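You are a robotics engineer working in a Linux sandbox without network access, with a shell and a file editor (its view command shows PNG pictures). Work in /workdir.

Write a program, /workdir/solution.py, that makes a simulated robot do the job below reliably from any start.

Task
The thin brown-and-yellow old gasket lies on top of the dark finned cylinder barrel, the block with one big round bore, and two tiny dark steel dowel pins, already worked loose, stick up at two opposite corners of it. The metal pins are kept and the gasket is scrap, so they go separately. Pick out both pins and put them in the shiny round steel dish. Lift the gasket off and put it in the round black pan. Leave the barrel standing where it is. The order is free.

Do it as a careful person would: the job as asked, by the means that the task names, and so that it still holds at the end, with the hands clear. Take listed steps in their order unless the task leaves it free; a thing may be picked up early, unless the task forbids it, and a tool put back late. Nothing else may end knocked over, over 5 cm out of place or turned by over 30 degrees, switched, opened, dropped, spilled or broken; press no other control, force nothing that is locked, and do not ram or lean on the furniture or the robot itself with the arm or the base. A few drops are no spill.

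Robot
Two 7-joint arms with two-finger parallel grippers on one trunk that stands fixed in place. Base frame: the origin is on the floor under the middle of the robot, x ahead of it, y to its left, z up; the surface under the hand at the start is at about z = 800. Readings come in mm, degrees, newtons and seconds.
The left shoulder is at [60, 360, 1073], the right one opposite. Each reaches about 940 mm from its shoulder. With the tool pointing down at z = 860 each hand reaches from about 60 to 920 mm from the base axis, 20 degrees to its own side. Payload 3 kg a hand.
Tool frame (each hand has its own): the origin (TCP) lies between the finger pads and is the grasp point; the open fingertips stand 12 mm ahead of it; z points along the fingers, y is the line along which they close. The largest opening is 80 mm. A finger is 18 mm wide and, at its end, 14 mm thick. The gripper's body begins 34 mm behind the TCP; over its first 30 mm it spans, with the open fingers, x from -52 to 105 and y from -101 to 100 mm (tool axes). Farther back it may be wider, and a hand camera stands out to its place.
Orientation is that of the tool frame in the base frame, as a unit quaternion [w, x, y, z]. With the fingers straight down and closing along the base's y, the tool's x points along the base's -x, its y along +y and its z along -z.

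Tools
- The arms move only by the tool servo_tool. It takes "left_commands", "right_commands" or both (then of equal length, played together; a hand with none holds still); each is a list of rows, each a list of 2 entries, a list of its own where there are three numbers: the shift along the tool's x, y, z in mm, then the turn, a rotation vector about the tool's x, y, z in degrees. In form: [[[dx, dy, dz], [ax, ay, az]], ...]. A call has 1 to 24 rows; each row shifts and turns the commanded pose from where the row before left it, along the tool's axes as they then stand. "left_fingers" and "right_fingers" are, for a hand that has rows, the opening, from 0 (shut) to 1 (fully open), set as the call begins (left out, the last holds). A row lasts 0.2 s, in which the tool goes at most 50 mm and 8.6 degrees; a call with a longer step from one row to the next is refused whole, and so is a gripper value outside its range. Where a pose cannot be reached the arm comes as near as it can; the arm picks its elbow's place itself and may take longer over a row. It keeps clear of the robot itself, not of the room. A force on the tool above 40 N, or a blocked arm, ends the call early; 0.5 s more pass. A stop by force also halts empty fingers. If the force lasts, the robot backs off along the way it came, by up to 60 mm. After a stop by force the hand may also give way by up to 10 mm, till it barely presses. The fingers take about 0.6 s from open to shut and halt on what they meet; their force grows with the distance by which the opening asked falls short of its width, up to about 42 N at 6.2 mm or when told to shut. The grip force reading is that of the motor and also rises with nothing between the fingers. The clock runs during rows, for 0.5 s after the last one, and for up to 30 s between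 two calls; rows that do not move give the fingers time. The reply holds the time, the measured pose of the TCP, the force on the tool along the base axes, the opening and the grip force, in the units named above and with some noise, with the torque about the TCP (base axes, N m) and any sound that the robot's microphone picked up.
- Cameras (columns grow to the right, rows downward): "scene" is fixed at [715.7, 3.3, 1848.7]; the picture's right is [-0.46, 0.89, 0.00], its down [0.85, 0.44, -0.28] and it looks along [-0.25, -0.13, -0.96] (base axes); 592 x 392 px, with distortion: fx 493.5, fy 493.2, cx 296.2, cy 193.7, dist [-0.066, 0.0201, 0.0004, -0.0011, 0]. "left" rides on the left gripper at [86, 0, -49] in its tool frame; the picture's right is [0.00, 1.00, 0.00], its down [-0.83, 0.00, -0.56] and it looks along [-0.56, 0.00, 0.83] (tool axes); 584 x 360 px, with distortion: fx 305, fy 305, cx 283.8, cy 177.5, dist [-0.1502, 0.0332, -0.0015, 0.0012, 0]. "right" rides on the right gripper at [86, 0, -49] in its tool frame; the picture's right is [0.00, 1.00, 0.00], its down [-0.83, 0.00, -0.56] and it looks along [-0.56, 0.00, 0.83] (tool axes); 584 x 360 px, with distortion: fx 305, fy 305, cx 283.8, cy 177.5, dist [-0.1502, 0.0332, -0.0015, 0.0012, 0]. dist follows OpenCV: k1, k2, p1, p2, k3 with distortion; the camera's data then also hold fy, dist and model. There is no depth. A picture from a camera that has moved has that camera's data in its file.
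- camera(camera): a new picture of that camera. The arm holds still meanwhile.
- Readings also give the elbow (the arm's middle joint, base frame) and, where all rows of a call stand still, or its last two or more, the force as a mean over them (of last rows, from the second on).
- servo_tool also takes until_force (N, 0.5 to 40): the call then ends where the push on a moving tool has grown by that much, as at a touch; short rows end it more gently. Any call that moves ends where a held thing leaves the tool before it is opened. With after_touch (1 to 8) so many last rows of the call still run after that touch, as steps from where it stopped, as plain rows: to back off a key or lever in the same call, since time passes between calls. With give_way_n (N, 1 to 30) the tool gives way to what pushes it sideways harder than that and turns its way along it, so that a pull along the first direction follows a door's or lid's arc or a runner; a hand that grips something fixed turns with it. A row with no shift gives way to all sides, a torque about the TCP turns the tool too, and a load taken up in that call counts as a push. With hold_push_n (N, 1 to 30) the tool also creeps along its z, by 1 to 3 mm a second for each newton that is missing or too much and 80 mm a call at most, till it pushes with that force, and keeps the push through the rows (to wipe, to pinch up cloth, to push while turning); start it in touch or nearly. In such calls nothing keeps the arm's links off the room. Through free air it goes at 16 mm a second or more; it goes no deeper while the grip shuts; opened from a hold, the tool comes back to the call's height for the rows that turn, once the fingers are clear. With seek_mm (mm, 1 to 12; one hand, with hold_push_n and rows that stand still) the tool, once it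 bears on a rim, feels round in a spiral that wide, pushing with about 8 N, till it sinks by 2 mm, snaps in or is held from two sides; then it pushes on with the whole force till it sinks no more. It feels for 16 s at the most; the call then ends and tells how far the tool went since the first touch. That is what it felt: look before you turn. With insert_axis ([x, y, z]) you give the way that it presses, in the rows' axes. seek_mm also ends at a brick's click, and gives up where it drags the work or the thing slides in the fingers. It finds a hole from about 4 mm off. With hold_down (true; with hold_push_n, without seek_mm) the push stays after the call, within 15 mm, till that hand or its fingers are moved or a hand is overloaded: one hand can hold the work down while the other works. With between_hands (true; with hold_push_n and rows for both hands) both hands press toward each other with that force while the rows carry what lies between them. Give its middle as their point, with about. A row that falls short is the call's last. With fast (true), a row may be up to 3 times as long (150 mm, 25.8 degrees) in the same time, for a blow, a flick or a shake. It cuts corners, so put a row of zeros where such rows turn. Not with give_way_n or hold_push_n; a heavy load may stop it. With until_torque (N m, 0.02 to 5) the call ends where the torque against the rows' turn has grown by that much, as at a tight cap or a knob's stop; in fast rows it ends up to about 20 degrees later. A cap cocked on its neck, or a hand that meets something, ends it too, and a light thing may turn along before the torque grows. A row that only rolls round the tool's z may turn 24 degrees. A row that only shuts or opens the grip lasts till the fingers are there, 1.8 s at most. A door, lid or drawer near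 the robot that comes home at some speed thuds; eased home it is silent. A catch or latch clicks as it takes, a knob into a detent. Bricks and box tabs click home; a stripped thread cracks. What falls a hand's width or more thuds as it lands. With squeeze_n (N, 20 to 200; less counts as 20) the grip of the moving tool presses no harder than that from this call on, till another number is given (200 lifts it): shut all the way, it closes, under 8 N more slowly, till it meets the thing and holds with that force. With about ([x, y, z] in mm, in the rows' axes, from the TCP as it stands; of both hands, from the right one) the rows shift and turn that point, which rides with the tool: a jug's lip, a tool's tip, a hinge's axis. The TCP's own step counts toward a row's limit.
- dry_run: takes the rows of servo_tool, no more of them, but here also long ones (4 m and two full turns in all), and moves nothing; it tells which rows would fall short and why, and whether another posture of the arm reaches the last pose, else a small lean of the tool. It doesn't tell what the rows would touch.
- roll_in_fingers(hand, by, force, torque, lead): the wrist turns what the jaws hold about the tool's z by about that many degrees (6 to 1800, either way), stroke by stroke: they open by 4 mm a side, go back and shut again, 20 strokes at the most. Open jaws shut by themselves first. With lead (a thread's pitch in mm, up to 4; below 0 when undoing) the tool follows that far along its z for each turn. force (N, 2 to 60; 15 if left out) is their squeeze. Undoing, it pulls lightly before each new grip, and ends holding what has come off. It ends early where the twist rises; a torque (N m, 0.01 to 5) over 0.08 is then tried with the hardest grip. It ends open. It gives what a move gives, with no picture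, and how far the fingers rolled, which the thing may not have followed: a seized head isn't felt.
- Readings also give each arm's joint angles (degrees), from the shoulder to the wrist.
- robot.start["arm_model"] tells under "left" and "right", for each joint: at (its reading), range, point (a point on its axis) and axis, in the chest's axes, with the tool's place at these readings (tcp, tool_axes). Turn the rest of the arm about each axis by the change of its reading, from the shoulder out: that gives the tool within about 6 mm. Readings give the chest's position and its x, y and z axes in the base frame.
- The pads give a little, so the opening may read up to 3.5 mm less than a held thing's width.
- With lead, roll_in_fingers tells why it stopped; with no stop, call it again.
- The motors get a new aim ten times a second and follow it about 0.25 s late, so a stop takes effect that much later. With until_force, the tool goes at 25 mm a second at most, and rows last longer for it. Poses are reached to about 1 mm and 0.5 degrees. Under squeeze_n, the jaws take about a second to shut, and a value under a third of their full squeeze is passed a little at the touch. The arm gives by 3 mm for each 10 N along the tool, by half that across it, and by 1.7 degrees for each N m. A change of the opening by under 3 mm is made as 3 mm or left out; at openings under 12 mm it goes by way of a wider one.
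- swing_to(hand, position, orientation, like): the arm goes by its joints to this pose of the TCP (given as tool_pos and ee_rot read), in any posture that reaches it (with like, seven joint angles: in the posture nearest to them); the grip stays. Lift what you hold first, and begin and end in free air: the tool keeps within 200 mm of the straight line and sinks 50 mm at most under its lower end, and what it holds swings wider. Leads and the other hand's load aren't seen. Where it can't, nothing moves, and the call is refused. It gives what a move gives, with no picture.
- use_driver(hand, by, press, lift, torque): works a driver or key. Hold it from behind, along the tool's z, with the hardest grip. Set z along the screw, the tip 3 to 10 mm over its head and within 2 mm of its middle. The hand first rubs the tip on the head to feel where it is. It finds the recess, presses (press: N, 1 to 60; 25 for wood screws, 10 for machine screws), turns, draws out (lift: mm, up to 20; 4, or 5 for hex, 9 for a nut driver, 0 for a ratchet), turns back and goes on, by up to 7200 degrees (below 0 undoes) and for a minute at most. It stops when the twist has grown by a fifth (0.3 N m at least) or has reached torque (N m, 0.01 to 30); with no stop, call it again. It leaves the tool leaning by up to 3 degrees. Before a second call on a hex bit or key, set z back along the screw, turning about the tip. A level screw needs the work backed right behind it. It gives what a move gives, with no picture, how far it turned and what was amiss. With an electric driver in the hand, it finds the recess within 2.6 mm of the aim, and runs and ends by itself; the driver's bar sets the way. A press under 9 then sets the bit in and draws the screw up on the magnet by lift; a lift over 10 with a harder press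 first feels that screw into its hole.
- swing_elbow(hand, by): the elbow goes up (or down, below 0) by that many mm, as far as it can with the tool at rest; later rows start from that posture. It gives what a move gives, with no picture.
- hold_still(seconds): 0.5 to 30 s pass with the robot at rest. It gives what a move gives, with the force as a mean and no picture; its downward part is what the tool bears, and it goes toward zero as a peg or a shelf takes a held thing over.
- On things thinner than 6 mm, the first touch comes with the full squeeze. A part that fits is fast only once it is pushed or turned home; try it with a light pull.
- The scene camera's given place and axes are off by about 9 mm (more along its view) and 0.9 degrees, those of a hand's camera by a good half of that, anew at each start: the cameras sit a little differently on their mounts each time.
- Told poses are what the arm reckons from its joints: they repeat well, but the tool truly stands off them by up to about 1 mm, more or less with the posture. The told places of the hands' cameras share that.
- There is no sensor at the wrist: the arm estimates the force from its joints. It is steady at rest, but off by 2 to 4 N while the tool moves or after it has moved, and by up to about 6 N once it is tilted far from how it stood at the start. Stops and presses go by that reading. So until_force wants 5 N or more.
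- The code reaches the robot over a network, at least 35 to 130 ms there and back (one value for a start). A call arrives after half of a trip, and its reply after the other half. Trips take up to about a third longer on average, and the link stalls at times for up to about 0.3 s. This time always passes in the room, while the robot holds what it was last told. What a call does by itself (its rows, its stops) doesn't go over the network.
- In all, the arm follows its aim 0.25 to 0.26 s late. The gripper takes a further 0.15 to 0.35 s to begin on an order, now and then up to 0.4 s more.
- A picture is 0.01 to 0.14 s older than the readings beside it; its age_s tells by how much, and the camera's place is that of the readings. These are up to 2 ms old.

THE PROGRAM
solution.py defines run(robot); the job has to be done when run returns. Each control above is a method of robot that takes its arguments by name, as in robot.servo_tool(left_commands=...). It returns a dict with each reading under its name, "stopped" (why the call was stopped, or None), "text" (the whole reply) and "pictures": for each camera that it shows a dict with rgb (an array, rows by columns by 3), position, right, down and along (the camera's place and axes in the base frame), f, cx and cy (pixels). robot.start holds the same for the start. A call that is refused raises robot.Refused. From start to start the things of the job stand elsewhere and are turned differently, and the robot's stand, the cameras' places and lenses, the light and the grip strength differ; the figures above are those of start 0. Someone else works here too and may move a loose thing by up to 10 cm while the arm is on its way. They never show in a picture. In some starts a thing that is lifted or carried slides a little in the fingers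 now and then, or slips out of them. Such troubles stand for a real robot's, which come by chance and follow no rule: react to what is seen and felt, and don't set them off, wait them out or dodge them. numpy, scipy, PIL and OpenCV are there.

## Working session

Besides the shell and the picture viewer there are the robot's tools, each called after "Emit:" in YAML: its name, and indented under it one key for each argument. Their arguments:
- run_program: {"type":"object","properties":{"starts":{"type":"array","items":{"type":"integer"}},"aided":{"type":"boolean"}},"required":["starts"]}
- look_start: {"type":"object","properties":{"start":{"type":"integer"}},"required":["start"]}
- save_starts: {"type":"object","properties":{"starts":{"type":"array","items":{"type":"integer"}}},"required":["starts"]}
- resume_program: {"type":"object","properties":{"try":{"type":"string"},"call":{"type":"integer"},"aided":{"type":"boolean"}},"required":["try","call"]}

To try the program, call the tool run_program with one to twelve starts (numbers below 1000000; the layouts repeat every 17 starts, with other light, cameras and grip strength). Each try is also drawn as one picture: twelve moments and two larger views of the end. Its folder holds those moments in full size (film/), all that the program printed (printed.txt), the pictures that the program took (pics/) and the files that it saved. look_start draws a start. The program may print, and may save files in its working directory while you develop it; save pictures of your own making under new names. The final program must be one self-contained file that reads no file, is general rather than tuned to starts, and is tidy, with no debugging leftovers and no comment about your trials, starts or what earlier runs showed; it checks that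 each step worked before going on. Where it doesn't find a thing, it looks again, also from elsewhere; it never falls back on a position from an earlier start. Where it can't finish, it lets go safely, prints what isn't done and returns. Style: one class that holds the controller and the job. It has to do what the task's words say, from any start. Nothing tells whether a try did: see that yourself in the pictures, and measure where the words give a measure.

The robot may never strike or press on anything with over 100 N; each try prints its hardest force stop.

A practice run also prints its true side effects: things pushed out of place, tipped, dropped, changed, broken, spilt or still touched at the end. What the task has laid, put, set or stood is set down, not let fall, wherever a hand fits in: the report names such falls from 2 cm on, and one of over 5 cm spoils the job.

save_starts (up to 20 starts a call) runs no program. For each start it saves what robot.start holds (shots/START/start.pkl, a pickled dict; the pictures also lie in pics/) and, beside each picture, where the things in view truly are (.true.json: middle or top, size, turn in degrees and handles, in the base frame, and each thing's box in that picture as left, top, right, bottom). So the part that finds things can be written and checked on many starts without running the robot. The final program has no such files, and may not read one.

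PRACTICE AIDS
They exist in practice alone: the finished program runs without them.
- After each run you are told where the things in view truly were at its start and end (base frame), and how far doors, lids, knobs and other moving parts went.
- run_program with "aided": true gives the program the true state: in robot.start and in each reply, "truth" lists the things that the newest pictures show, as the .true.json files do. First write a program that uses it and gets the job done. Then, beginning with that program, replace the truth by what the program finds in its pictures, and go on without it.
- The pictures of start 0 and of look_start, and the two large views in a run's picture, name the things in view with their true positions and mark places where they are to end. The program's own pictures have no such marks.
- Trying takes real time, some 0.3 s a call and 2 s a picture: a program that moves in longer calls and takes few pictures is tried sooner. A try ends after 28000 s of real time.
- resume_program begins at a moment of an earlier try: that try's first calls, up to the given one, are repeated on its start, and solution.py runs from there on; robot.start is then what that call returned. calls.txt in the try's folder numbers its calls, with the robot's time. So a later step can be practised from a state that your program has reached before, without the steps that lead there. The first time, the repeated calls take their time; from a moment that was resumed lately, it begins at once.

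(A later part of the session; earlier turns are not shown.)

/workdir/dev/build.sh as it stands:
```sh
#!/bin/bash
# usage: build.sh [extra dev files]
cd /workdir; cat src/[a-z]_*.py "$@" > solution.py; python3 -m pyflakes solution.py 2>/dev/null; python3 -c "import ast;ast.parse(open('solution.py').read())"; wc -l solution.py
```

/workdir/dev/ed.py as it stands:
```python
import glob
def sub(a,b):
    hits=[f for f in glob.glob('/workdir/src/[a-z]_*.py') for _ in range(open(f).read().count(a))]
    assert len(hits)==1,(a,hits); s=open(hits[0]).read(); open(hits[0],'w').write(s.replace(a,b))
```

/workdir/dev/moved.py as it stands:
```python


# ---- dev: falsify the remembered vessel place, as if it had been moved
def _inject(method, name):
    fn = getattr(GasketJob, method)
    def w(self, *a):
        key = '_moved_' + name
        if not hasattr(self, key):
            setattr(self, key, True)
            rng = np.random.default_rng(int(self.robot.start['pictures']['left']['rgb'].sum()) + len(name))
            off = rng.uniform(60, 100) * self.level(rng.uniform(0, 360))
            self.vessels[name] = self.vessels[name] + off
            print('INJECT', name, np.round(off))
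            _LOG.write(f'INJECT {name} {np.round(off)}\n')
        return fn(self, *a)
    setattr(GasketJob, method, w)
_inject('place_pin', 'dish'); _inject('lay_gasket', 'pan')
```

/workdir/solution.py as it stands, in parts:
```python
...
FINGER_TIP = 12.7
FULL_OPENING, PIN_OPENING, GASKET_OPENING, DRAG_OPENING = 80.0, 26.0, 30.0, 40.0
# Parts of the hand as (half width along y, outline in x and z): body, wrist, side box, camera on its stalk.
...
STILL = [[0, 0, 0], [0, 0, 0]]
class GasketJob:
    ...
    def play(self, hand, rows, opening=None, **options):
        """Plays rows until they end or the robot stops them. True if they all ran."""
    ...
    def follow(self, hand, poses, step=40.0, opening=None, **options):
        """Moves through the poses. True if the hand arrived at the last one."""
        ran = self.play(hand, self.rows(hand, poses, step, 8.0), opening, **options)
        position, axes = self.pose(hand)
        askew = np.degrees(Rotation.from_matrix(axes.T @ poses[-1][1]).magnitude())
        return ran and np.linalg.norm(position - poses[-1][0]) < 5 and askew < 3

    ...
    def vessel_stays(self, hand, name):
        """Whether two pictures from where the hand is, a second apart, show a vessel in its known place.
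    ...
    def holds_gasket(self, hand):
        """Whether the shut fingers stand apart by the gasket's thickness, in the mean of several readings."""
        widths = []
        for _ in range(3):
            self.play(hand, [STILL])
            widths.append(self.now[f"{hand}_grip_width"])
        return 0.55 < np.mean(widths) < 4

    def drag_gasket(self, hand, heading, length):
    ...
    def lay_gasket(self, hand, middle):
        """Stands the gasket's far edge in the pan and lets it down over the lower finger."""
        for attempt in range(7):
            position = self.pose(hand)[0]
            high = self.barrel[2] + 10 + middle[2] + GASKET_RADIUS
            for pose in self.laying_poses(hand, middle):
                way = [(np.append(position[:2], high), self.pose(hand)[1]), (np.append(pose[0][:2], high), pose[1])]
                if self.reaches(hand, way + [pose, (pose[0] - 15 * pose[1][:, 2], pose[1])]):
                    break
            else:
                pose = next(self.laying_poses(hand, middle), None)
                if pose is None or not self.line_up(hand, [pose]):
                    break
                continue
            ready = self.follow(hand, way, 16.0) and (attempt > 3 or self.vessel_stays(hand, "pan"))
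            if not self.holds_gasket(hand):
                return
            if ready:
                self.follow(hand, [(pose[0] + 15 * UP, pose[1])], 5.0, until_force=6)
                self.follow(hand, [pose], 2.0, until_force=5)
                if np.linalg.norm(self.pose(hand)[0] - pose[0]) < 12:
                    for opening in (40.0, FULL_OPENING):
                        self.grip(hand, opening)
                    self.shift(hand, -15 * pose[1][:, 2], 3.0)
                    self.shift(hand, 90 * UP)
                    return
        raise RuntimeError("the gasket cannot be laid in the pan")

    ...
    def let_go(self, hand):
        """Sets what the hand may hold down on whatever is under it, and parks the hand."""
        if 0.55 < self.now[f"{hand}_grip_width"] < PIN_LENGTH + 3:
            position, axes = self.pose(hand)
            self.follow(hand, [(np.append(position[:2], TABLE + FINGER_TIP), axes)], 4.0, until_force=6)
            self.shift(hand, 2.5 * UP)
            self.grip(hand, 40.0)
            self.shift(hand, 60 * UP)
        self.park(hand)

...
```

```bash
cd /workdir; python3 - <<'E'
exec(open('dev/ed.py').read())
sub('''        """Whether the shut fingers stand apart by the gasket's thickness, in the mean of several readings."""
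        widths = []
        for _ in range(3):
            self.play(hand, [STILL])
            widths.append(self.now[f"{hand}_grip_width"])
        return 0.55 < np.mean(widths) < 4
''','''        """Whether the shut fingers, once at rest, stand apart. Their pads take up much of the gasket's thickness."""
        self.play(hand, [STILL] * 2)
        return EMPTY_OPENING < self.now[f"{hand}_grip_width"] < 4
''')
sub('''FULL_OPENING, PIN_OPENING, GASKET_OPENING, DRAG_OPENING = 80.0, 26.0, 30.0, 40.0''',
    '''FULL_OPENING, PIN_OPENING, GASKET_OPENING, DRAG_OPENING, EMPTY_OPENING = 80.0, 26.0, 30.0, 40.0, 0.15''')
sub('''        if 0.55 < self.now''','''        if EMPTY_OPENING < self.now''')
sub('''            ready = self.follow(hand, way, 16.0) and (attempt > 3 or self.vessel_stays(hand, "pan"))
            if not self.holds_gasket(hand):
                return
            if ready:
''','''            if not self.follow(hand, way, 16.0):
                if self.now["stopped"] and not self.holds_gasket(hand):
                    return
            elif attempt > 3 or self.vessel_stays(hand, "pan"):
''')
sub('''        """Stands the gasket's far edge in the pan and lets it down over the lower finger."""''',
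    '''        """Stands the gasket's far edge in the pan and lets it down over the lower finger. Ends early at a slip."""''')
E
awk 'length>120{print FILENAME":"FNR": "length": "$0}' src/*.py; dev/build.sh dev/trace.py dev/moved.py; sed -n '/def lay_gasket/,/def gasket_in_pan/p' solution.py
```

```text
1209 solution.py
    def lay_gasket(self, hand, middle):
        """Stands the gasket's far edge in the pan and lets it down over the lower finger. Ends early at a slip."""
        for attempt in range(7):
            position = self.pose(hand)[0]
            high = self.barrel[2] + 10 + middle[2] + GASKET_RADIUS
            for pose in self.laying_poses(hand, middle):
                way = [(np.append(position[:2], high), self.pose(hand)[1]), (np.append(pose[0][:2], high), pose[1])]
                if self.reaches(hand, way + [pose, (pose[0] - 15 * pose[1][:, 2], pose[1])]):
                    break
            else:
                pose = next(self.laying_poses(hand, middle), None)
                if pose is None or not self.line_up(hand, [pose]):
                    break
                continue
            if not self.follow(hand, way, 16.0):
                if self.now["stopped"] and not self.holds_gasket(hand):
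                    return
            elif attempt > 3 or self.vessel_stays(hand, "pan"):
                self.follow(hand, [(pose[0] + 15 * UP, pose[1])], 5.0, until_force=6)
                self.follow(hand, [pose], 2.0, until_force=5)
                if np.linalg.norm(self.pose(hand)[0] - pose[0]) < 12:
                    for opening in (40.0, FULL_OPENING):
                        self.grip(hand, opening)
                    self.shift(hand, -15 * pose[1][:, 2], 3.0)
                    self.shift(hand, 90 * UP)
                    return
        raise RuntimeError("the gasket cannot be laid in the pan")

    def gasket_in_pan(self, hand):
```

Emit:
run_program:
  starts: [121,127,128]

```text
start 121: the program ran to its end; ended at 410 s after 346 calls; force stops 0; side effects: none; picture: runs/049_start121/film.png
truly, at the start (base frame, mm): dowel pin middle [545.0, 70.0, 896.0], turned -90.0 degrees; steel parts dish middle [764.0, -143.0, 821.0], turned 118.0 degrees; dowel pin middle [515.0, 130.0, 896.0], turned -90.0 degrees; old head gasket middle [545.0, 94.0, 889.0], turned -90.0 degrees; drain pan middle [480.0, 287.0, 826.0], turned 134.0 degrees; cylinder barrel middle [540.0, 98.0, 844.0], turned -90.0 degrees; air filter box middle [684.0, 588.0, 843.0], turned -90.0 degrees; petrol bottle middle [782.0, 179.0, 843.0], turned 149.0 degrees; bottle cap middle [847.0, 288.0, 843.0], turned 149.0 degrees
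truly, at the end (base frame, mm): dowel pin middle [738.0, -151.0, 821.0], turned -72.0 degrees; steel parts dish middle [764.0, -143.0, 821.0], turned 118.0 degrees; dowel pin middle [751.0, -147.0, 818.0], turned -170.0 degrees; old head gasket middle [484.0, 282.0, 805.0], turned -62.0 degrees; drain pan middle [480.0, 287.0, 826.0], turned 134.0 degrees; air filter box middle [684.0, 588.0, 843.0], turned -90.0 degrees
INJECT dish [-44. -53.   0.]
Both pins are in the dish.
INJECT pan [64. -2.  0.]
The gasket is in the pan.

start 127: the program ran to its end; ended at 255 s after 211 calls; force stops 0; side effects: none; picture: runs/049_start127/film.png
truly, at the start (base frame, mm): dowel pin middle [595.0, -30.0, 896.0], turned -90.0 degrees; steel parts dish middle [671.0, -324.0, 821.0], turned 79.0 degrees; old head gasket middle [595.0, -6.0, 889.0], turned -90.0 degrees; drain pan middle [502.0, 372.0, 826.0], turned -73.0 degrees; air filter box middle [734.0, 488.0, 843.0], turned -90.0 degrees; cylinder barrel middle [590.0, -2.0, 844.0], turned -90.0 degrees; bottle cap middle [897.0, 188.0, 843.0], turned 149.0 degrees; pressure plate middle [684.0, 595.0, 812.0], turned -90.0 degrees; petrol bottle middle [832.0, 79.0, 843.0], turned 149.0 degrees; pliers middle [920.0, 370.0, 808.0], turned 38.0 degrees; clutch hub middle [762.0, 590.0, 810.0], turned -90.0 degrees; pipe-handled hammer middle [846.0, 555.0, 813.0], turned -96.0 degrees; large spanner middle [650.0, 675.0, 804.0], turned 144.0 degrees
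truly, at the end (base frame, mm): dowel pin middle [644.0, -325.0, 821.0], turned -117.0 degrees; steel parts dish middle [671.0, -324.0, 821.0], turned 79.0 degrees; dowel pin middle [673.0, -324.0, 821.0], turned -132.0 degrees; old head gasket middle [507.0, 368.0, 805.0], turned -57.0 degrees; drain pan middle [504.0, 372.0, 826.0], turned -73.0 degrees; air filter box middle [734.0, 488.0, 843.0], turned -90.0 degrees
INJECT dish [-42.  55.   0.]
Both pins are in the dish.
INJECT pan [97.  3.  0.]
The gasket is in the pan.

start 128: the program ran to its end; ended at 269 s after 209 calls; force stops 0; side effects: none; picture: runs/049_start128/film.png
truly, at the start (base frame, mm): dowel pin middle [645.0, -80.0, 896.0], turned -90.0 degrees; steel parts dish middle [797.0, -366.0, 821.0], turned -69.0 degrees; dowel pin middle [615.0, -20.0, 896.0], turned -90.0 degrees; old head gasket middle [645.0, -56.0, 889.0], turned -90.0 degrees; drain pan middle [545.0, 305.0, 826.0], turned 126.0 degrees; cylinder barrel middle [640.0, -52.0, 844.0], turned -90.0 degrees
truly, at the end (base frame, mm): dowel pin middle [771.0, -365.0, 821.0], turned -120.0 degrees; steel parts dish middle [797.0, -366.0, 821.0], turned -69.0 degrees; dowel pin middle [799.0, -366.0, 821.0], turned -120.0 degrees; old head gasket middle [550.0, 305.0, 805.0], turned -52.0 degrees; drain pan middle [546.0, 309.0, 826.0], turned 127.0 degrees
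INJECT dish [ -7. -60.   0.]
Both pins are in the dish.
INJECT pan [ 88. -18.   0.]
The gasket is in the pan.
```

```bash
cd /workdir; cat > dev/audit.py <<'E'
import re,glob,sys,numpy as np,collections
V=collections.defaultdict(list)
for f in sorted(sum((glob.glob(f'/workdir/runs/{p}_*/log.txt') for p in sys.argv[1:]),[])):
    st=[];tag=f.split('/')[-2]; prev=None
    for l in open(f):
        s=l.strip()
        if s.startswith('> '): st.append(s.split()[1]); continue
        top=st[-1] if st else ''; up=st[-2] if len(st)>1 else ''
        add=lambda k,v: V[k].append((round(v,2),tag))
        if s.startswith('calibrate'): add('calib share>0.45',float(re.search(r'\],([\d.]+)\)',s)[1]))
        if s.startswith('find_gasket'):
            prev=float(re.search(r',([\d.]+)\) cpu',s)[1])
            if top=='inspect_barrel': add('inspect view>0.5',prev)
            elif top=='see_gasket' and up!='gasket_in_pan' and '] 88' in s or '] 89' in s and top=='see_gasket': add('see_gasket barrel>0.55 '+up,prev)
        if s.startswith('find_outline') and up=='gasket_in_pan': add('in pan>0.55',max(prev,float(re.search(r',([\d.]+)\) cpu',s)[1])))
        if s.startswith('find_pins'):
            P=[(float(a),b) for a,b in re.findall(r'\(([\d.]+),\[[^\]]*\],(\w+)\)',s.split('->')[1])]
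            if top=='pin_on_barrel':
                for a,b in P: add('barrel standing true>1.5' if a>1.5 else 'barrel other<0.9/1.5',a)
            if top=='dish_is_full':
                for a,b in P: add('dish >0.8' if a>0.8 else 'dish <0.8',a)
        if s.startswith('< lower'): add('lower in '+up,float(re.search(r',([-\d.]+)\)',s)[1]))
        if s.startswith('grip') and ' 0 ->' in s and top=='pick_pin': add('pin width>4.5',float(re.search(r' w([\d.]+)',s)[1]))
        m=re.search(r'follow \w+ \((\[[^\]]*\]).* (2|3)\.00 -> .* p(\[[^\]]*\])',s)
        if m and (top,m[2]) in (('lay_gasket','2'),('pinch_gasket','3')): add(top+' dist',np.linalg.norm(np.array(eval(m[1]))-eval(m[3])))
        if s.startswith(('< ','! ')) and st: st.pop()
for k,v in V.items():
    v.sort(); print(f'{k} n={len(v)} low',[x[0] for x in v[:6]],v[0][1],'med',v[len(v)//2][0],'high',[x[0] for x in v[-6:]],v[-1][1])
E
python3 dev/audit.py 037 038 039 040 041 047 049
```

```text
see_gasket barrel>0.55 survey n=58 low [0.69, 0.7, 0.7, 0.72, 0.72, 0.73] 049_start128 med 0.8 high [0.86, 0.86, 0.87, 0.87, 0.87, 0.87] 047_start126
inspect view>0.5 n=522 low [0.78, 0.78, 0.79, 0.79, 0.8, 0.8] 049_start128 med 0.9 high [0.95, 0.95, 0.96, 0.96, 0.96, 0.96] 040_start119
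calib share>0.45 n=174 low [0.85, 0.86, 0.87, 0.87, 0.87, 0.87] 039_start103 med 0.91 high [0.94, 0.94, 0.94, 0.94, 0.94, 0.95] 039_start108
barrel standing true>1.5 n=174 low [2.27, 2.28, 2.29, 2.29, 2.3, 2.3] 037_start85 med 2.52 high [2.72, 2.73, 2.73, 2.74, 2.74, 2.76] 047_start126
barrel other<0.9/1.5 n=290 low [0.64, 0.64, 0.65, 0.67, 0.67, 0.69] 039_start112 med 1.02 high [1.19, 1.19, 1.19, 1.19, 1.2, 1.21] 040_start116
lower in pick_pin n=143 low [-1.7, -0.95, -0.88, -0.8, -0.7, -0.7] 039_start107 med 0.05 high [0.74, 1.0, 1.04, 1.07, 1.07, 1.22] 047_start124
pin width>4.5 n=143 low [0.0, 0.0, 0.0, 6.6, 6.9, 6.9] 037_start86 med 7.4 high [7.8, 7.8, 7.8, 13.1, 13.1, 13.4] 047_start121
lower in place_pin n=111 low [-3.0, -2.0, -1.6, -1.4, -1.4, -0.8] 039_start107 med 1.3 high [3.3, 4.3, 5.2, 10.1, 10.5, 10.8] 039_start102
dish >0.8 n=122 low [1.27, 1.3, 1.39, 1.41, 1.45, 1.49] 040_start118 med 1.87 high [2.34, 2.39, 2.41, 2.43, 2.46, 2.47] 038_start94
dish <0.8 n=95 low [0.3, 0.3, 0.3, 0.3, 0.3, 0.3] 037_start79 med 0.35 high [0.42, 0.42, 0.42, 0.43, 0.44, 0.46] 047_start125
lower in drag_gasket n=198 low [-2.24, -2.1, -2.04, -2.01, -1.94, -1.94] 038_start96 med -0.59 high [0.6, 0.8, 1.08, 1.42, 1.42, 1.62] 039_start108
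see_gasket barrel>0.55 drag_gasket n=162 low [0.63, 0.64, 0.65, 0.65, 0.66, 0.66] 047_start126 med 0.77 high [0.9, 0.9, 0.92, 0.92, 0.93, 0.94] 037_start79
pinch_gasket dist n=60 low [np.float64(0.14), np.float64(0.35), np.float64(0.36), np.float64(0.37), np.float64(0.37), np.float64(0.41)] 037_start86 med 0.72 high [np.float64(1.24), np.float64(1.35), np.float64(1.35), np.float64(1.37), np.float64(1.54), np.float64(1.75)] 040_start118
lay_gasket dist n=56 low [np.float64(0.36), np.float64(0.49), np.float64(0.62), np.float64(0.65), np.float64(0.75), np.float64(0.76)] 039_start109 med 1.71 high [np.float64(4.42), np.float64(4.51), np.float64(4.82), np.float64(4.84), np.float64(6.32), np.float64(9.41)] 047_start125
in pan>0.55 n=62 low [0.36, 0.37, 0.37, 0.37, 0.37, 0.38] 041_start124 med 0.86 high [0.91, 0.92, 0.93, 0.93, 0.93, 0.99] 037_start79
```

```bash
cd /workdir; cp -r src /tmp/src_049; dev/build.sh dev/trace.py
```

```text
1192 solution.py
```

Emit:
run_program:
  starts: [129,130,131,132,133,134,135,136,137,138,139,140]

```text
start 129: the program ran to its end; ended at 242 s after 188 calls; force stops 0; side effects: none; picture: runs/050_start129/film.png
truly, at the start (base frame, mm): dowel pin middle [645.0, -130.0, 896.0], turned -90.0 degrees; steel parts dish middle [747.0, -310.0, 821.0], turned 69.0 degrees; dowel pin middle [615.0, -70.0, 896.0], turned -90.0 degrees; old head gasket middle [645.0, -106.0, 889.0], turned -90.0 degrees; drain pan middle [494.0, 119.0, 826.0], turned -52.0 degrees; cylinder barrel middle [640.0, -102.0, 844.0], turned -90.0 degrees; air filter box middle [784.0, 388.0, 843.0], turned -90.0 degrees; petrol bottle middle [882.0, -21.0, 843.0], turned 149.0 degrees; bottle cap middle [947.0, 88.0, 843.0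], turned 149.0 degrees
truly, at the end (base frame, mm): dowel pin middle [718.0, -315.0, 821.0], turned -100.0 degrees; steel parts dish middle [747.0, -310.0, 821.0], turned 69.0 degrees; dowel pin middle [751.0, -308.0, 821.0], turned -117.0 degrees; old head gasket middle [498.0, 116.0, 805.0], turned -80.0 degrees; drain pan middle [495.0, 121.0, 826.0], turned -52.0 degrees
Both pins are in the dish.
The gasket is in the pan.

start 130: the program ran to its end; ended at 233 s after 188 calls; force stops 0; side effects: none; picture: runs/050_start130/film.png
truly, at the start (base frame, mm): dowel pin middle [695.0, -30.0, 896.0], turned -90.0 degrees; steel parts dish middle [753.0, -289.0, 821.0], turned 167.0 degrees; dowel pin middle [665.0, 30.0, 896.0], turned -90.0 degrees; old head gasket middle [695.0, -6.0, 889.0], turned -90.0 degrees; drain pan middle [519.0, 220.0, 826.0], turned 129.0 degrees; cylinder barrel middle [690.0, -2.0, 844.0], turned -90.0 degrees
truly, at the end (base frame, mm): dowel pin middle [723.0, -291.0, 821.0], turned -116.0 degrees; steel parts dish middle [753.0, -289.0, 821.0], turned 167.0 degrees; dowel pin middle [756.0, -287.0, 821.0], turned -116.0 degrees; old head gasket middle [523.0, 219.0, 805.0], turned -66.0 degrees; drain pan middle [522.0, 224.0, 826.0], turned 128.0 degrees
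Both pins are in the dish.
The gasket is in the pan.

start 131: the program ran to its end; ended at 225 s after 182 calls; force stops 0; side effects: none; picture: runs/050_start131/film.png
truly, at the start (base frame, mm): dowel pin middle [545.0, -30.0, 896.0], turned -90.0 degrees; steel parts dish middle [392.0, -216.0, 821.0], turned -64.0 degrees; dowel pin middle [515.0, 30.0, 896.0], turned -90.0 degrees; old head gasket middle [545.0, -6.0, 889.0], turned -90.0 degrees; drain pan middle [490.0, 198.0, 826.0], turned 140.0 degrees; cylinder barrel middle [540.0, -2.0, 844.0], turned -90.0 degrees; petrol bottle middle [782.0, 79.0, 843.0], turned 149.0 degrees; air filter box middle [684.0, 488.0, 843.0], turned -90.0 degrees; bottle cap middle [847.0, 188.0, 843.0], turned 149.0 degrees
truly, at the end (base frame, mm): dowel pin middle [368.0, -224.0, 821.0], turned -97.0 degrees; steel parts dish middle [392.0, -216.0, 821.0], turned -64.0 degrees; dowel pin middle [394.0, -215.0, 821.0], turned -111.0 degrees; old head gasket middle [491.0, 195.0, 805.0], turned -71.0 degrees; drain pan middle [490.0, 198.0, 826.0], turned 140.0 degrees; air filter box middle [684.0, 488.0, 843.0], turned -90.0 degrees
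Both pins are in the dish.
The gasket is in the pan.

start 132: the program ran to its end; ended at 263 s after 205 calls; force stops 0; side effects: none; picture: runs/050_start132/film.png
truly, at the start (base frame, mm): dowel pin middle [545.0, 20.0, 896.0], turned -90.0 degrees; steel parts dish middle [492.0, -384.0, 821.0], turned -131.0 degrees; dowel pin middle [515.0, 80.0, 896.0], turned -90.0 degrees; old head gasket middle [545.0, 44.0, 889.0], turned -90.0 degrees; drain pan middle [395.0, 318.0, 826.0], turned -150.0 degrees; cylinder barrel middle [540.0, 48.0, 844.0], turned -90.0 degrees; petrol bottle middle [782.0, 129.0, 843.0], turned 149.0 degrees; bottle cap middle [847.0, 238.0, 843.0], turned 149.0 degrees; air filter box middle [684.0, 538.0, 843.0], turned -90.0 degrees
truly, at the end (base frame, mm): dowel pin middle [466.0, -382.0, 821.0], turned -138.0 degrees; steel parts dish middle [492.0, -384.0, 821.0], turned -131.0 degrees; dowel pin middle [493.0, -384.0, 821.0], turned -138.0 degrees; old head gasket middle [399.0, 317.0, 805.0], turned -58.0 degrees; drain pan middle [396.0, 322.0, 826.0], turned -151.0 degrees; air filter box middle [684.0, 538.0, 843.0], turned -90.0 degrees; pressure plate middle [634.0, 645.0, 812.0], turned -90.0 degrees
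Both pins are in the dish.
The gasket is in the pan.

start 133: the program ran to its end; ended at 231 s after 189 calls; force stops 0; side effects: none; picture: runs/050_start133/film.png
truly, at the start (base frame, mm): dowel pin middle [645.0, -30.0, 896.0], turned -90.0 degrees; steel parts dish middle [614.0, -366.0, 821.0], turned 0.0 degrees; dowel pin middle [615.0, 30.0, 896.0], turned -90.0 degrees; old head gasket middle [645.0, -6.0, 889.0], turned -90.0 degrees; drain pan middle [435.0, 287.0, 826.0], turned 172.0 degrees; cylinder barrel middle [640.0, -2.0, 844.0], turned -90.0 degrees; petrol bottle middle [882.0, 79.0, 843.0], turned 149.0 degrees
truly, at the end (base frame, mm): dowel pin middle [586.0, -364.0, 821.0], turned -122.0 degrees; steel parts dish middle [614.0, -366.0, 821.0], turned 0.0 degrees; dowel pin middle [617.0, -367.0, 821.0], turned -137.0 degrees; old head gasket middle [440.0, 285.0, 805.0], turned -61.0 degrees; drain pan middle [436.0, 289.0, 826.0], turned 173.0 degrees
Both pins are in the dish.
The gasket is in the pan.

start 134: the program ran to its end; ended at 219 s after 182 calls; force stops 0; side effects: none; picture: runs/050_start134/film.png
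truly, at the start (base frame, mm): dowel pin middle [645.0, -30.0, 896.0], turned -90.0 degrees; steel parts dish middle [456.0, -62.0, 821.0], turned -85.0 degrees; dowel pin middle [615.0, 30.0, 896.0], turned -90.0 degrees; old head gasket middle [645.0, -6.0, 889.0], turned -90.0 degrees; drain pan middle [511.0, 239.0, 826.0], turned 69.0 degrees; cylinder barrel middle [640.0, -2.0, 844.0], turned -90.0 degrees
truly, at the end (base frame, mm): dowel pin middle [434.0, -79.0, 821.0], turned -84.0 degrees; steel parts dish middle [456.0, -62.0, 821.0], turned -85.0 degrees; dowel pin middle [456.0, -62.0, 821.0], turned -85.0 degrees; old head gasket middle [515.0, 235.0, 805.0], turned -51.0 degrees; drain pan middle [511.0, 239.0, 826.0], turned 69.0 degrees
Both pins are in the dish.
The gasket is in the pan.

start 135: the program ran to its end; ended at 252 s after 203 calls; force stops 0; side effects: none; picture: runs/050_start135/film.png
truly, at the start (base frame, mm): dowel pin middle [645.0, 20.0, 896.0], turned -90.0 degrees; steel parts dish middle [453.0, -293.0, 821.0], turned 65.0 degrees; dowel pin middle [615.0, 80.0, 896.0], turned -90.0 degrees; old head gasket middle [645.0, 44.0, 889.0], turned -90.0 degrees; drain pan middle [524.0, 442.0, 826.0], turned -13.0 degrees; cylinder barrel middle [640.0, 48.0, 844.0], turned -90.0 degrees; petrol bottle middle [882.0, 129.0, 843.0], turned 149.0 degrees; air filter box middle [784.0, 538.0, 843.0], turned -90.0 degrees
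truly, at the end (base frame, mm): dowel pin middle [427.0, -297.0, 821.0], turned -111.0 degrees; steel parts dish middle [453.0, -293.0, 821.0], turned 65.0 degrees; dowel pin middle [455.0, -290.0, 821.0], turned -125.0 degrees; old head gasket middle [529.0, 438.0, 805.0], turned -47.0 degrees; drain pan middle [524.0, 442.0, 826.0], turned -13.0 degrees
Both pins are in the dish.
The gasket is in the pan.

start 136: the program ran to its end; ended at 277 s after 226 calls; force stops 0; side effects: none; picture: runs/050_start136/film.png
truly, at the start (base frame, mm): dowel pin middle [545.0, -30.0, 896.0], turned -90.0 degrees; steel parts dish middle [684.0, -271.0, 821.0], turned -70.0 degrees; dowel pin middle [515.0, 30.0, 896.0], turned -90.0 degrees; old head gasket middle [545.0, -6.0, 889.0], turned -90.0 degrees; drain pan middle [493.0, 160.0, 826.0], turned 96.0 degrees; cylinder barrel middle [540.0, -2.0, 844.0], turned -90.0 degrees; petrol bottle middle [782.0, 79.0, 843.0], turned 149.0 degrees; bottle cap middle [847.0, 188.0, 843.0], turned 149.0 degrees; air filter box middle [684.0, 488.0, 843.0], turned -90.0 degrees; pliers middle [870.0, 370.0, 808.0], turned 38.0 degrees
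truly, at the end (base frame, mm): dowel pin middle [659.0, -272.0, 821.0], turned -128.0 degrees; steel parts dish middle [684.0, -271.0, 821.0], turned -70.0 degrees; dowel pin middle [686.0, -270.0, 821.0], turned -129.0 degrees; old head gasket middle [496.0, 155.0, 805.0], turned -72.0 degrees; drain pan middle [494.0, 161.0, 826.0], turned 96.0 degrees; air filter box middle [684.0, 488.0, 843.0], turned -90.0 degrees; large spanner middle [600.0, 675.0, 804.0], turned 144.0 degrees
Both pins are in the dish.
The gasket is in the pan.

start 137: the program ran to its end; ended at 272 s after 224 calls; force stops 0; side effects: none; picture: runs/050_start137/film.png
truly, at the start (base frame, mm): dowel pin middle [595.0, -80.0, 896.0], turned -90.0 degrees; steel parts dish middle [496.0, -413.0, 821.0], turned -150.0 degrees; dowel pin middle [565.0, -20.0, 896.0], turned -90.0 degrees; old head gasket middle [595.0, -56.0, 889.0], turned -90.0 degrees; drain pan middle [466.0, 173.0, 826.0], turned 120.0 degrees; cylinder barrel middle [590.0, -52.0, 844.0], turned -90.0 degrees; petrol bottle middle [832.0, 29.0, 843.0], turned 149.0 degrees; air filter box middle [734.0, 438.0, 843.0], turned -90.0 degrees; bottle cap middle [897.0, 138.0, 843.0], turned 149.0 degrees
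truly, at the end (base frame, mm): dowel pin middle [467.0, -409.0, 821.0], turned 172.0 degrees; steel parts dish middle [496.0, -413.0, 821.0], turned -150.0 degrees; dowel pin middle [498.0, -412.0, 821.0], turned -143.0 degrees; old head gasket middle [470.0, 171.0, 805.0], turned -73.0 degrees; drain pan middle [468.0, 176.0, 826.0], turned 120.0 degrees; air filter box middle [734.0, 438.0, 843.0], turned -90.0 degrees; pressure plate middle [684.0, 545.0, 812.0], turned -90.0 degrees
Both pins are in the dish.
The gasket is in the pan.

start 138: the program ran to its end; ended at 253 s after 207 calls; force stops 0; side effects: none; picture: runs/050_start138/film.png
truly, at the start (base frame, mm): dowel pin middle [545.0, 70.0, 896.0], turned -90.0 degrees; steel parts dish middle [764.0, -143.0, 821.0], turned 118.0 degrees; dowel pin middle [515.0, 130.0, 896.0], turned -90.0 degrees; old head gasket middle [545.0, 94.0, 889.0], turned -90.0 degrees; drain pan middle [480.0, 287.0, 826.0], turned 134.0 degrees; cylinder barrel middle [540.0, 98.0, 844.0], turned -90.0 degrees; petrol bottle middle [782.0, 179.0, 843.0], turned 149.0 degrees
truly, at the end (base frame, mm): dowel pin middle [739.0, -151.0, 821.0], turned -118.0 degrees; steel parts dish middle [764.0, -143.0, 821.0], turned 118.0 degrees; dowel pin middle [767.0, -142.0, 821.0], turned -118.0 degrees; old head gasket middle [483.0, 282.0, 805.0], turned -64.0 degrees; drain pan middle [480.0, 287.0, 826.0], turned 134.0 degrees; air filter box middle [684.0, 588.0, 843.0], turned -90.0 degrees
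Both pins are in the dish.
The gasket is in the pan.

start 139: the program ran to its end; ended at 229 s after 178 calls; force stops 0; side effects: none; picture: runs/050_start139/film.png
truly, at the start (base frame, mm): dowel pin middle [695.0, -80.0, 896.0], turned -90.0 degrees; steel parts dish middle [517.0, -349.0, 821.0], turned -68.0 degrees; dowel pin middle [665.0, -20.0, 896.0], turned -90.0 degrees; old head gasket middle [695.0, -56.0, 889.0], turned -90.0 degrees; drain pan middle [595.0, 124.0, 826.0], turned -10.0 degrees; cylinder barrel middle [690.0, -52.0, 844.0], turned -90.0 degrees
truly, at the end (base frame, mm): dowel pin middle [486.0, -351.0, 821.0], turned -119.0 degrees; steel parts dish middle [517.0, -349.0, 821.0], turned -68.0 degrees; dowel pin middle [518.0, -348.0, 821.0], turned -121.0 degrees; old head gasket middle [598.0, 122.0, 805.0], turned -74.0 degrees; drain pan middle [597.0, 127.0, 826.0], turned -11.0 degrees
Both pins are in the dish.
The gasket is in the pan.

start 140: the program ran to its end; ended at 248 s after 191 calls; force stops 0; side effects: none; picture: runs/050_start140/film.png
truly, at the start (base frame, mm): dowel pin middle [495.0, 20.0, 896.0], turned -90.0 degrees; steel parts dish middle [602.0, -268.0, 821.0], turned 116.0 degrees; dowel pin middle [465.0, 80.0, 896.0], turned -90.0 degrees; old head gasket middle [495.0, 44.0, 889.0], turned -90.0 degrees; drain pan middle [444.0, 283.0, 826.0], turned 61.0 degrees; petrol bottle middle [732.0, 129.0, 843.0], turned 149.0 degrees; bottle cap middle [797.0, 238.0, 843.0], turned 149.0 degrees; cylinder barrel middle [490.0, 48.0, 844.0], turned -90.0 degrees; air filter box middle [634.0, 538.0, 843.0], turned -90.0 degrees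; pliers middle [820.0, 420.0, 808.0], turned 38.0 degrees
truly, at the end (base frame, mm): dowel pin middle [572.0, -272.0, 821.0], turned -125.0 degrees; steel parts dish middle [602.0, -268.0, 821.0], turned 116.0 degrees; dowel pin middle [602.0, -266.0, 821.0], turned -125.0 degrees; old head gasket middle [450.0, 278.0, 805.0], turned -64.0 degrees; drain pan middle [446.0, 283.0, 826.0], turned 61.0 degrees; air filter box middle [634.0, 538.0, 843.0], turned -90.0 degrees
Both pins are in the dish.
The gasket is in the pan.
```

```bash
cd /workdir && cat dev/build.sh && ls src && diff -r src /tmp/src_049 && echo same; dev/build.sh && wc solution.py && python3 -c "import ast;ast.parse(open('solution.py').read())" && grep -n -i "trace\|debug\|open(\|pickle\|truth\|imwrite" solution.py
```

```text
#!/bin/bash
# usage: build.sh [extra dev files]
cd /workdir; cat src/[a-z]_*.py "$@" > solution.py; python3 -m pyflakes solution.py 2>/dev/null; python3 -c "import ast;ast.parse(open('solution.py').read())"; wc -l solution.py
a_head.py
b_motion.py
c_vision.py
c_w_pins.py
d_look.py
e_pins.py
f_gasket.py
same
1145 solution.py
 1145  7642 65197 solution.py
387:    def trace_gasket(self, picture, pose, reach):
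401:    def misfit(self, picture, trace, pose, mount=None):
402:        """How far the traced rays pass beside the marks of a gasket at this pose."""
403:        found, rays, _ = trace
410:        """Refines a rough pose. Gives it, the share of the marks that fit, and their trace."""
412:            trace = self.trace_gasket(picture, pose, reach)
413:            if len(trace[0]) < 40:
414:                return pose, 0.0, trace
415:            misfit = lambda p: self.misfit(picture, trace, p)
418:        return pose, np.sum(np.abs(misfit(pose)) < 0.6) / len(self.marks), trace
443:        """The best fit of a gasket that lies level within slack of the height z: (pose, share, trace)."""
475:        camera, traces = pictures[0]["camera"], [fit[2] for fit in fits]
480:            misfits = np.concatenate([self.misfit(picture, trace, p[:4] + own, p[4:10])
481:                                      for picture, trace, own in zip(pictures, traces, p[10:].reshape(-1, 4))])
487:            traces = [self.trace_gasket(picture, guess[:4], 2.0) for picture in pictures]
488:        return guess[:4], min(np.sum(np.abs(trace[2]) < 1.2) / len(self.marks) for trace in traces)
```

```bash
cd /workdir && ls; ls tries 2>/dev/null | tail -15; cat dev/sum.sh
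```

```text
dev
pics
runs
shots
solution.py
src
start0
v.png
#!/bin/bash
for d in "$@"; do echo == $d; cut -c1-230 /workdir/runs/$d/log.txt | grep "left the\|> stray_pin\|< stray\|pick_pin False\|place_pin False\|pinch_gasket False\|^ *!\|follow.*False\|vessel_stays False\|see_vessel False\|see_gasket False\|line_up False\|swing False" | grep -v "changed by\|on the tool ch\|15.00 -> False"; done
```

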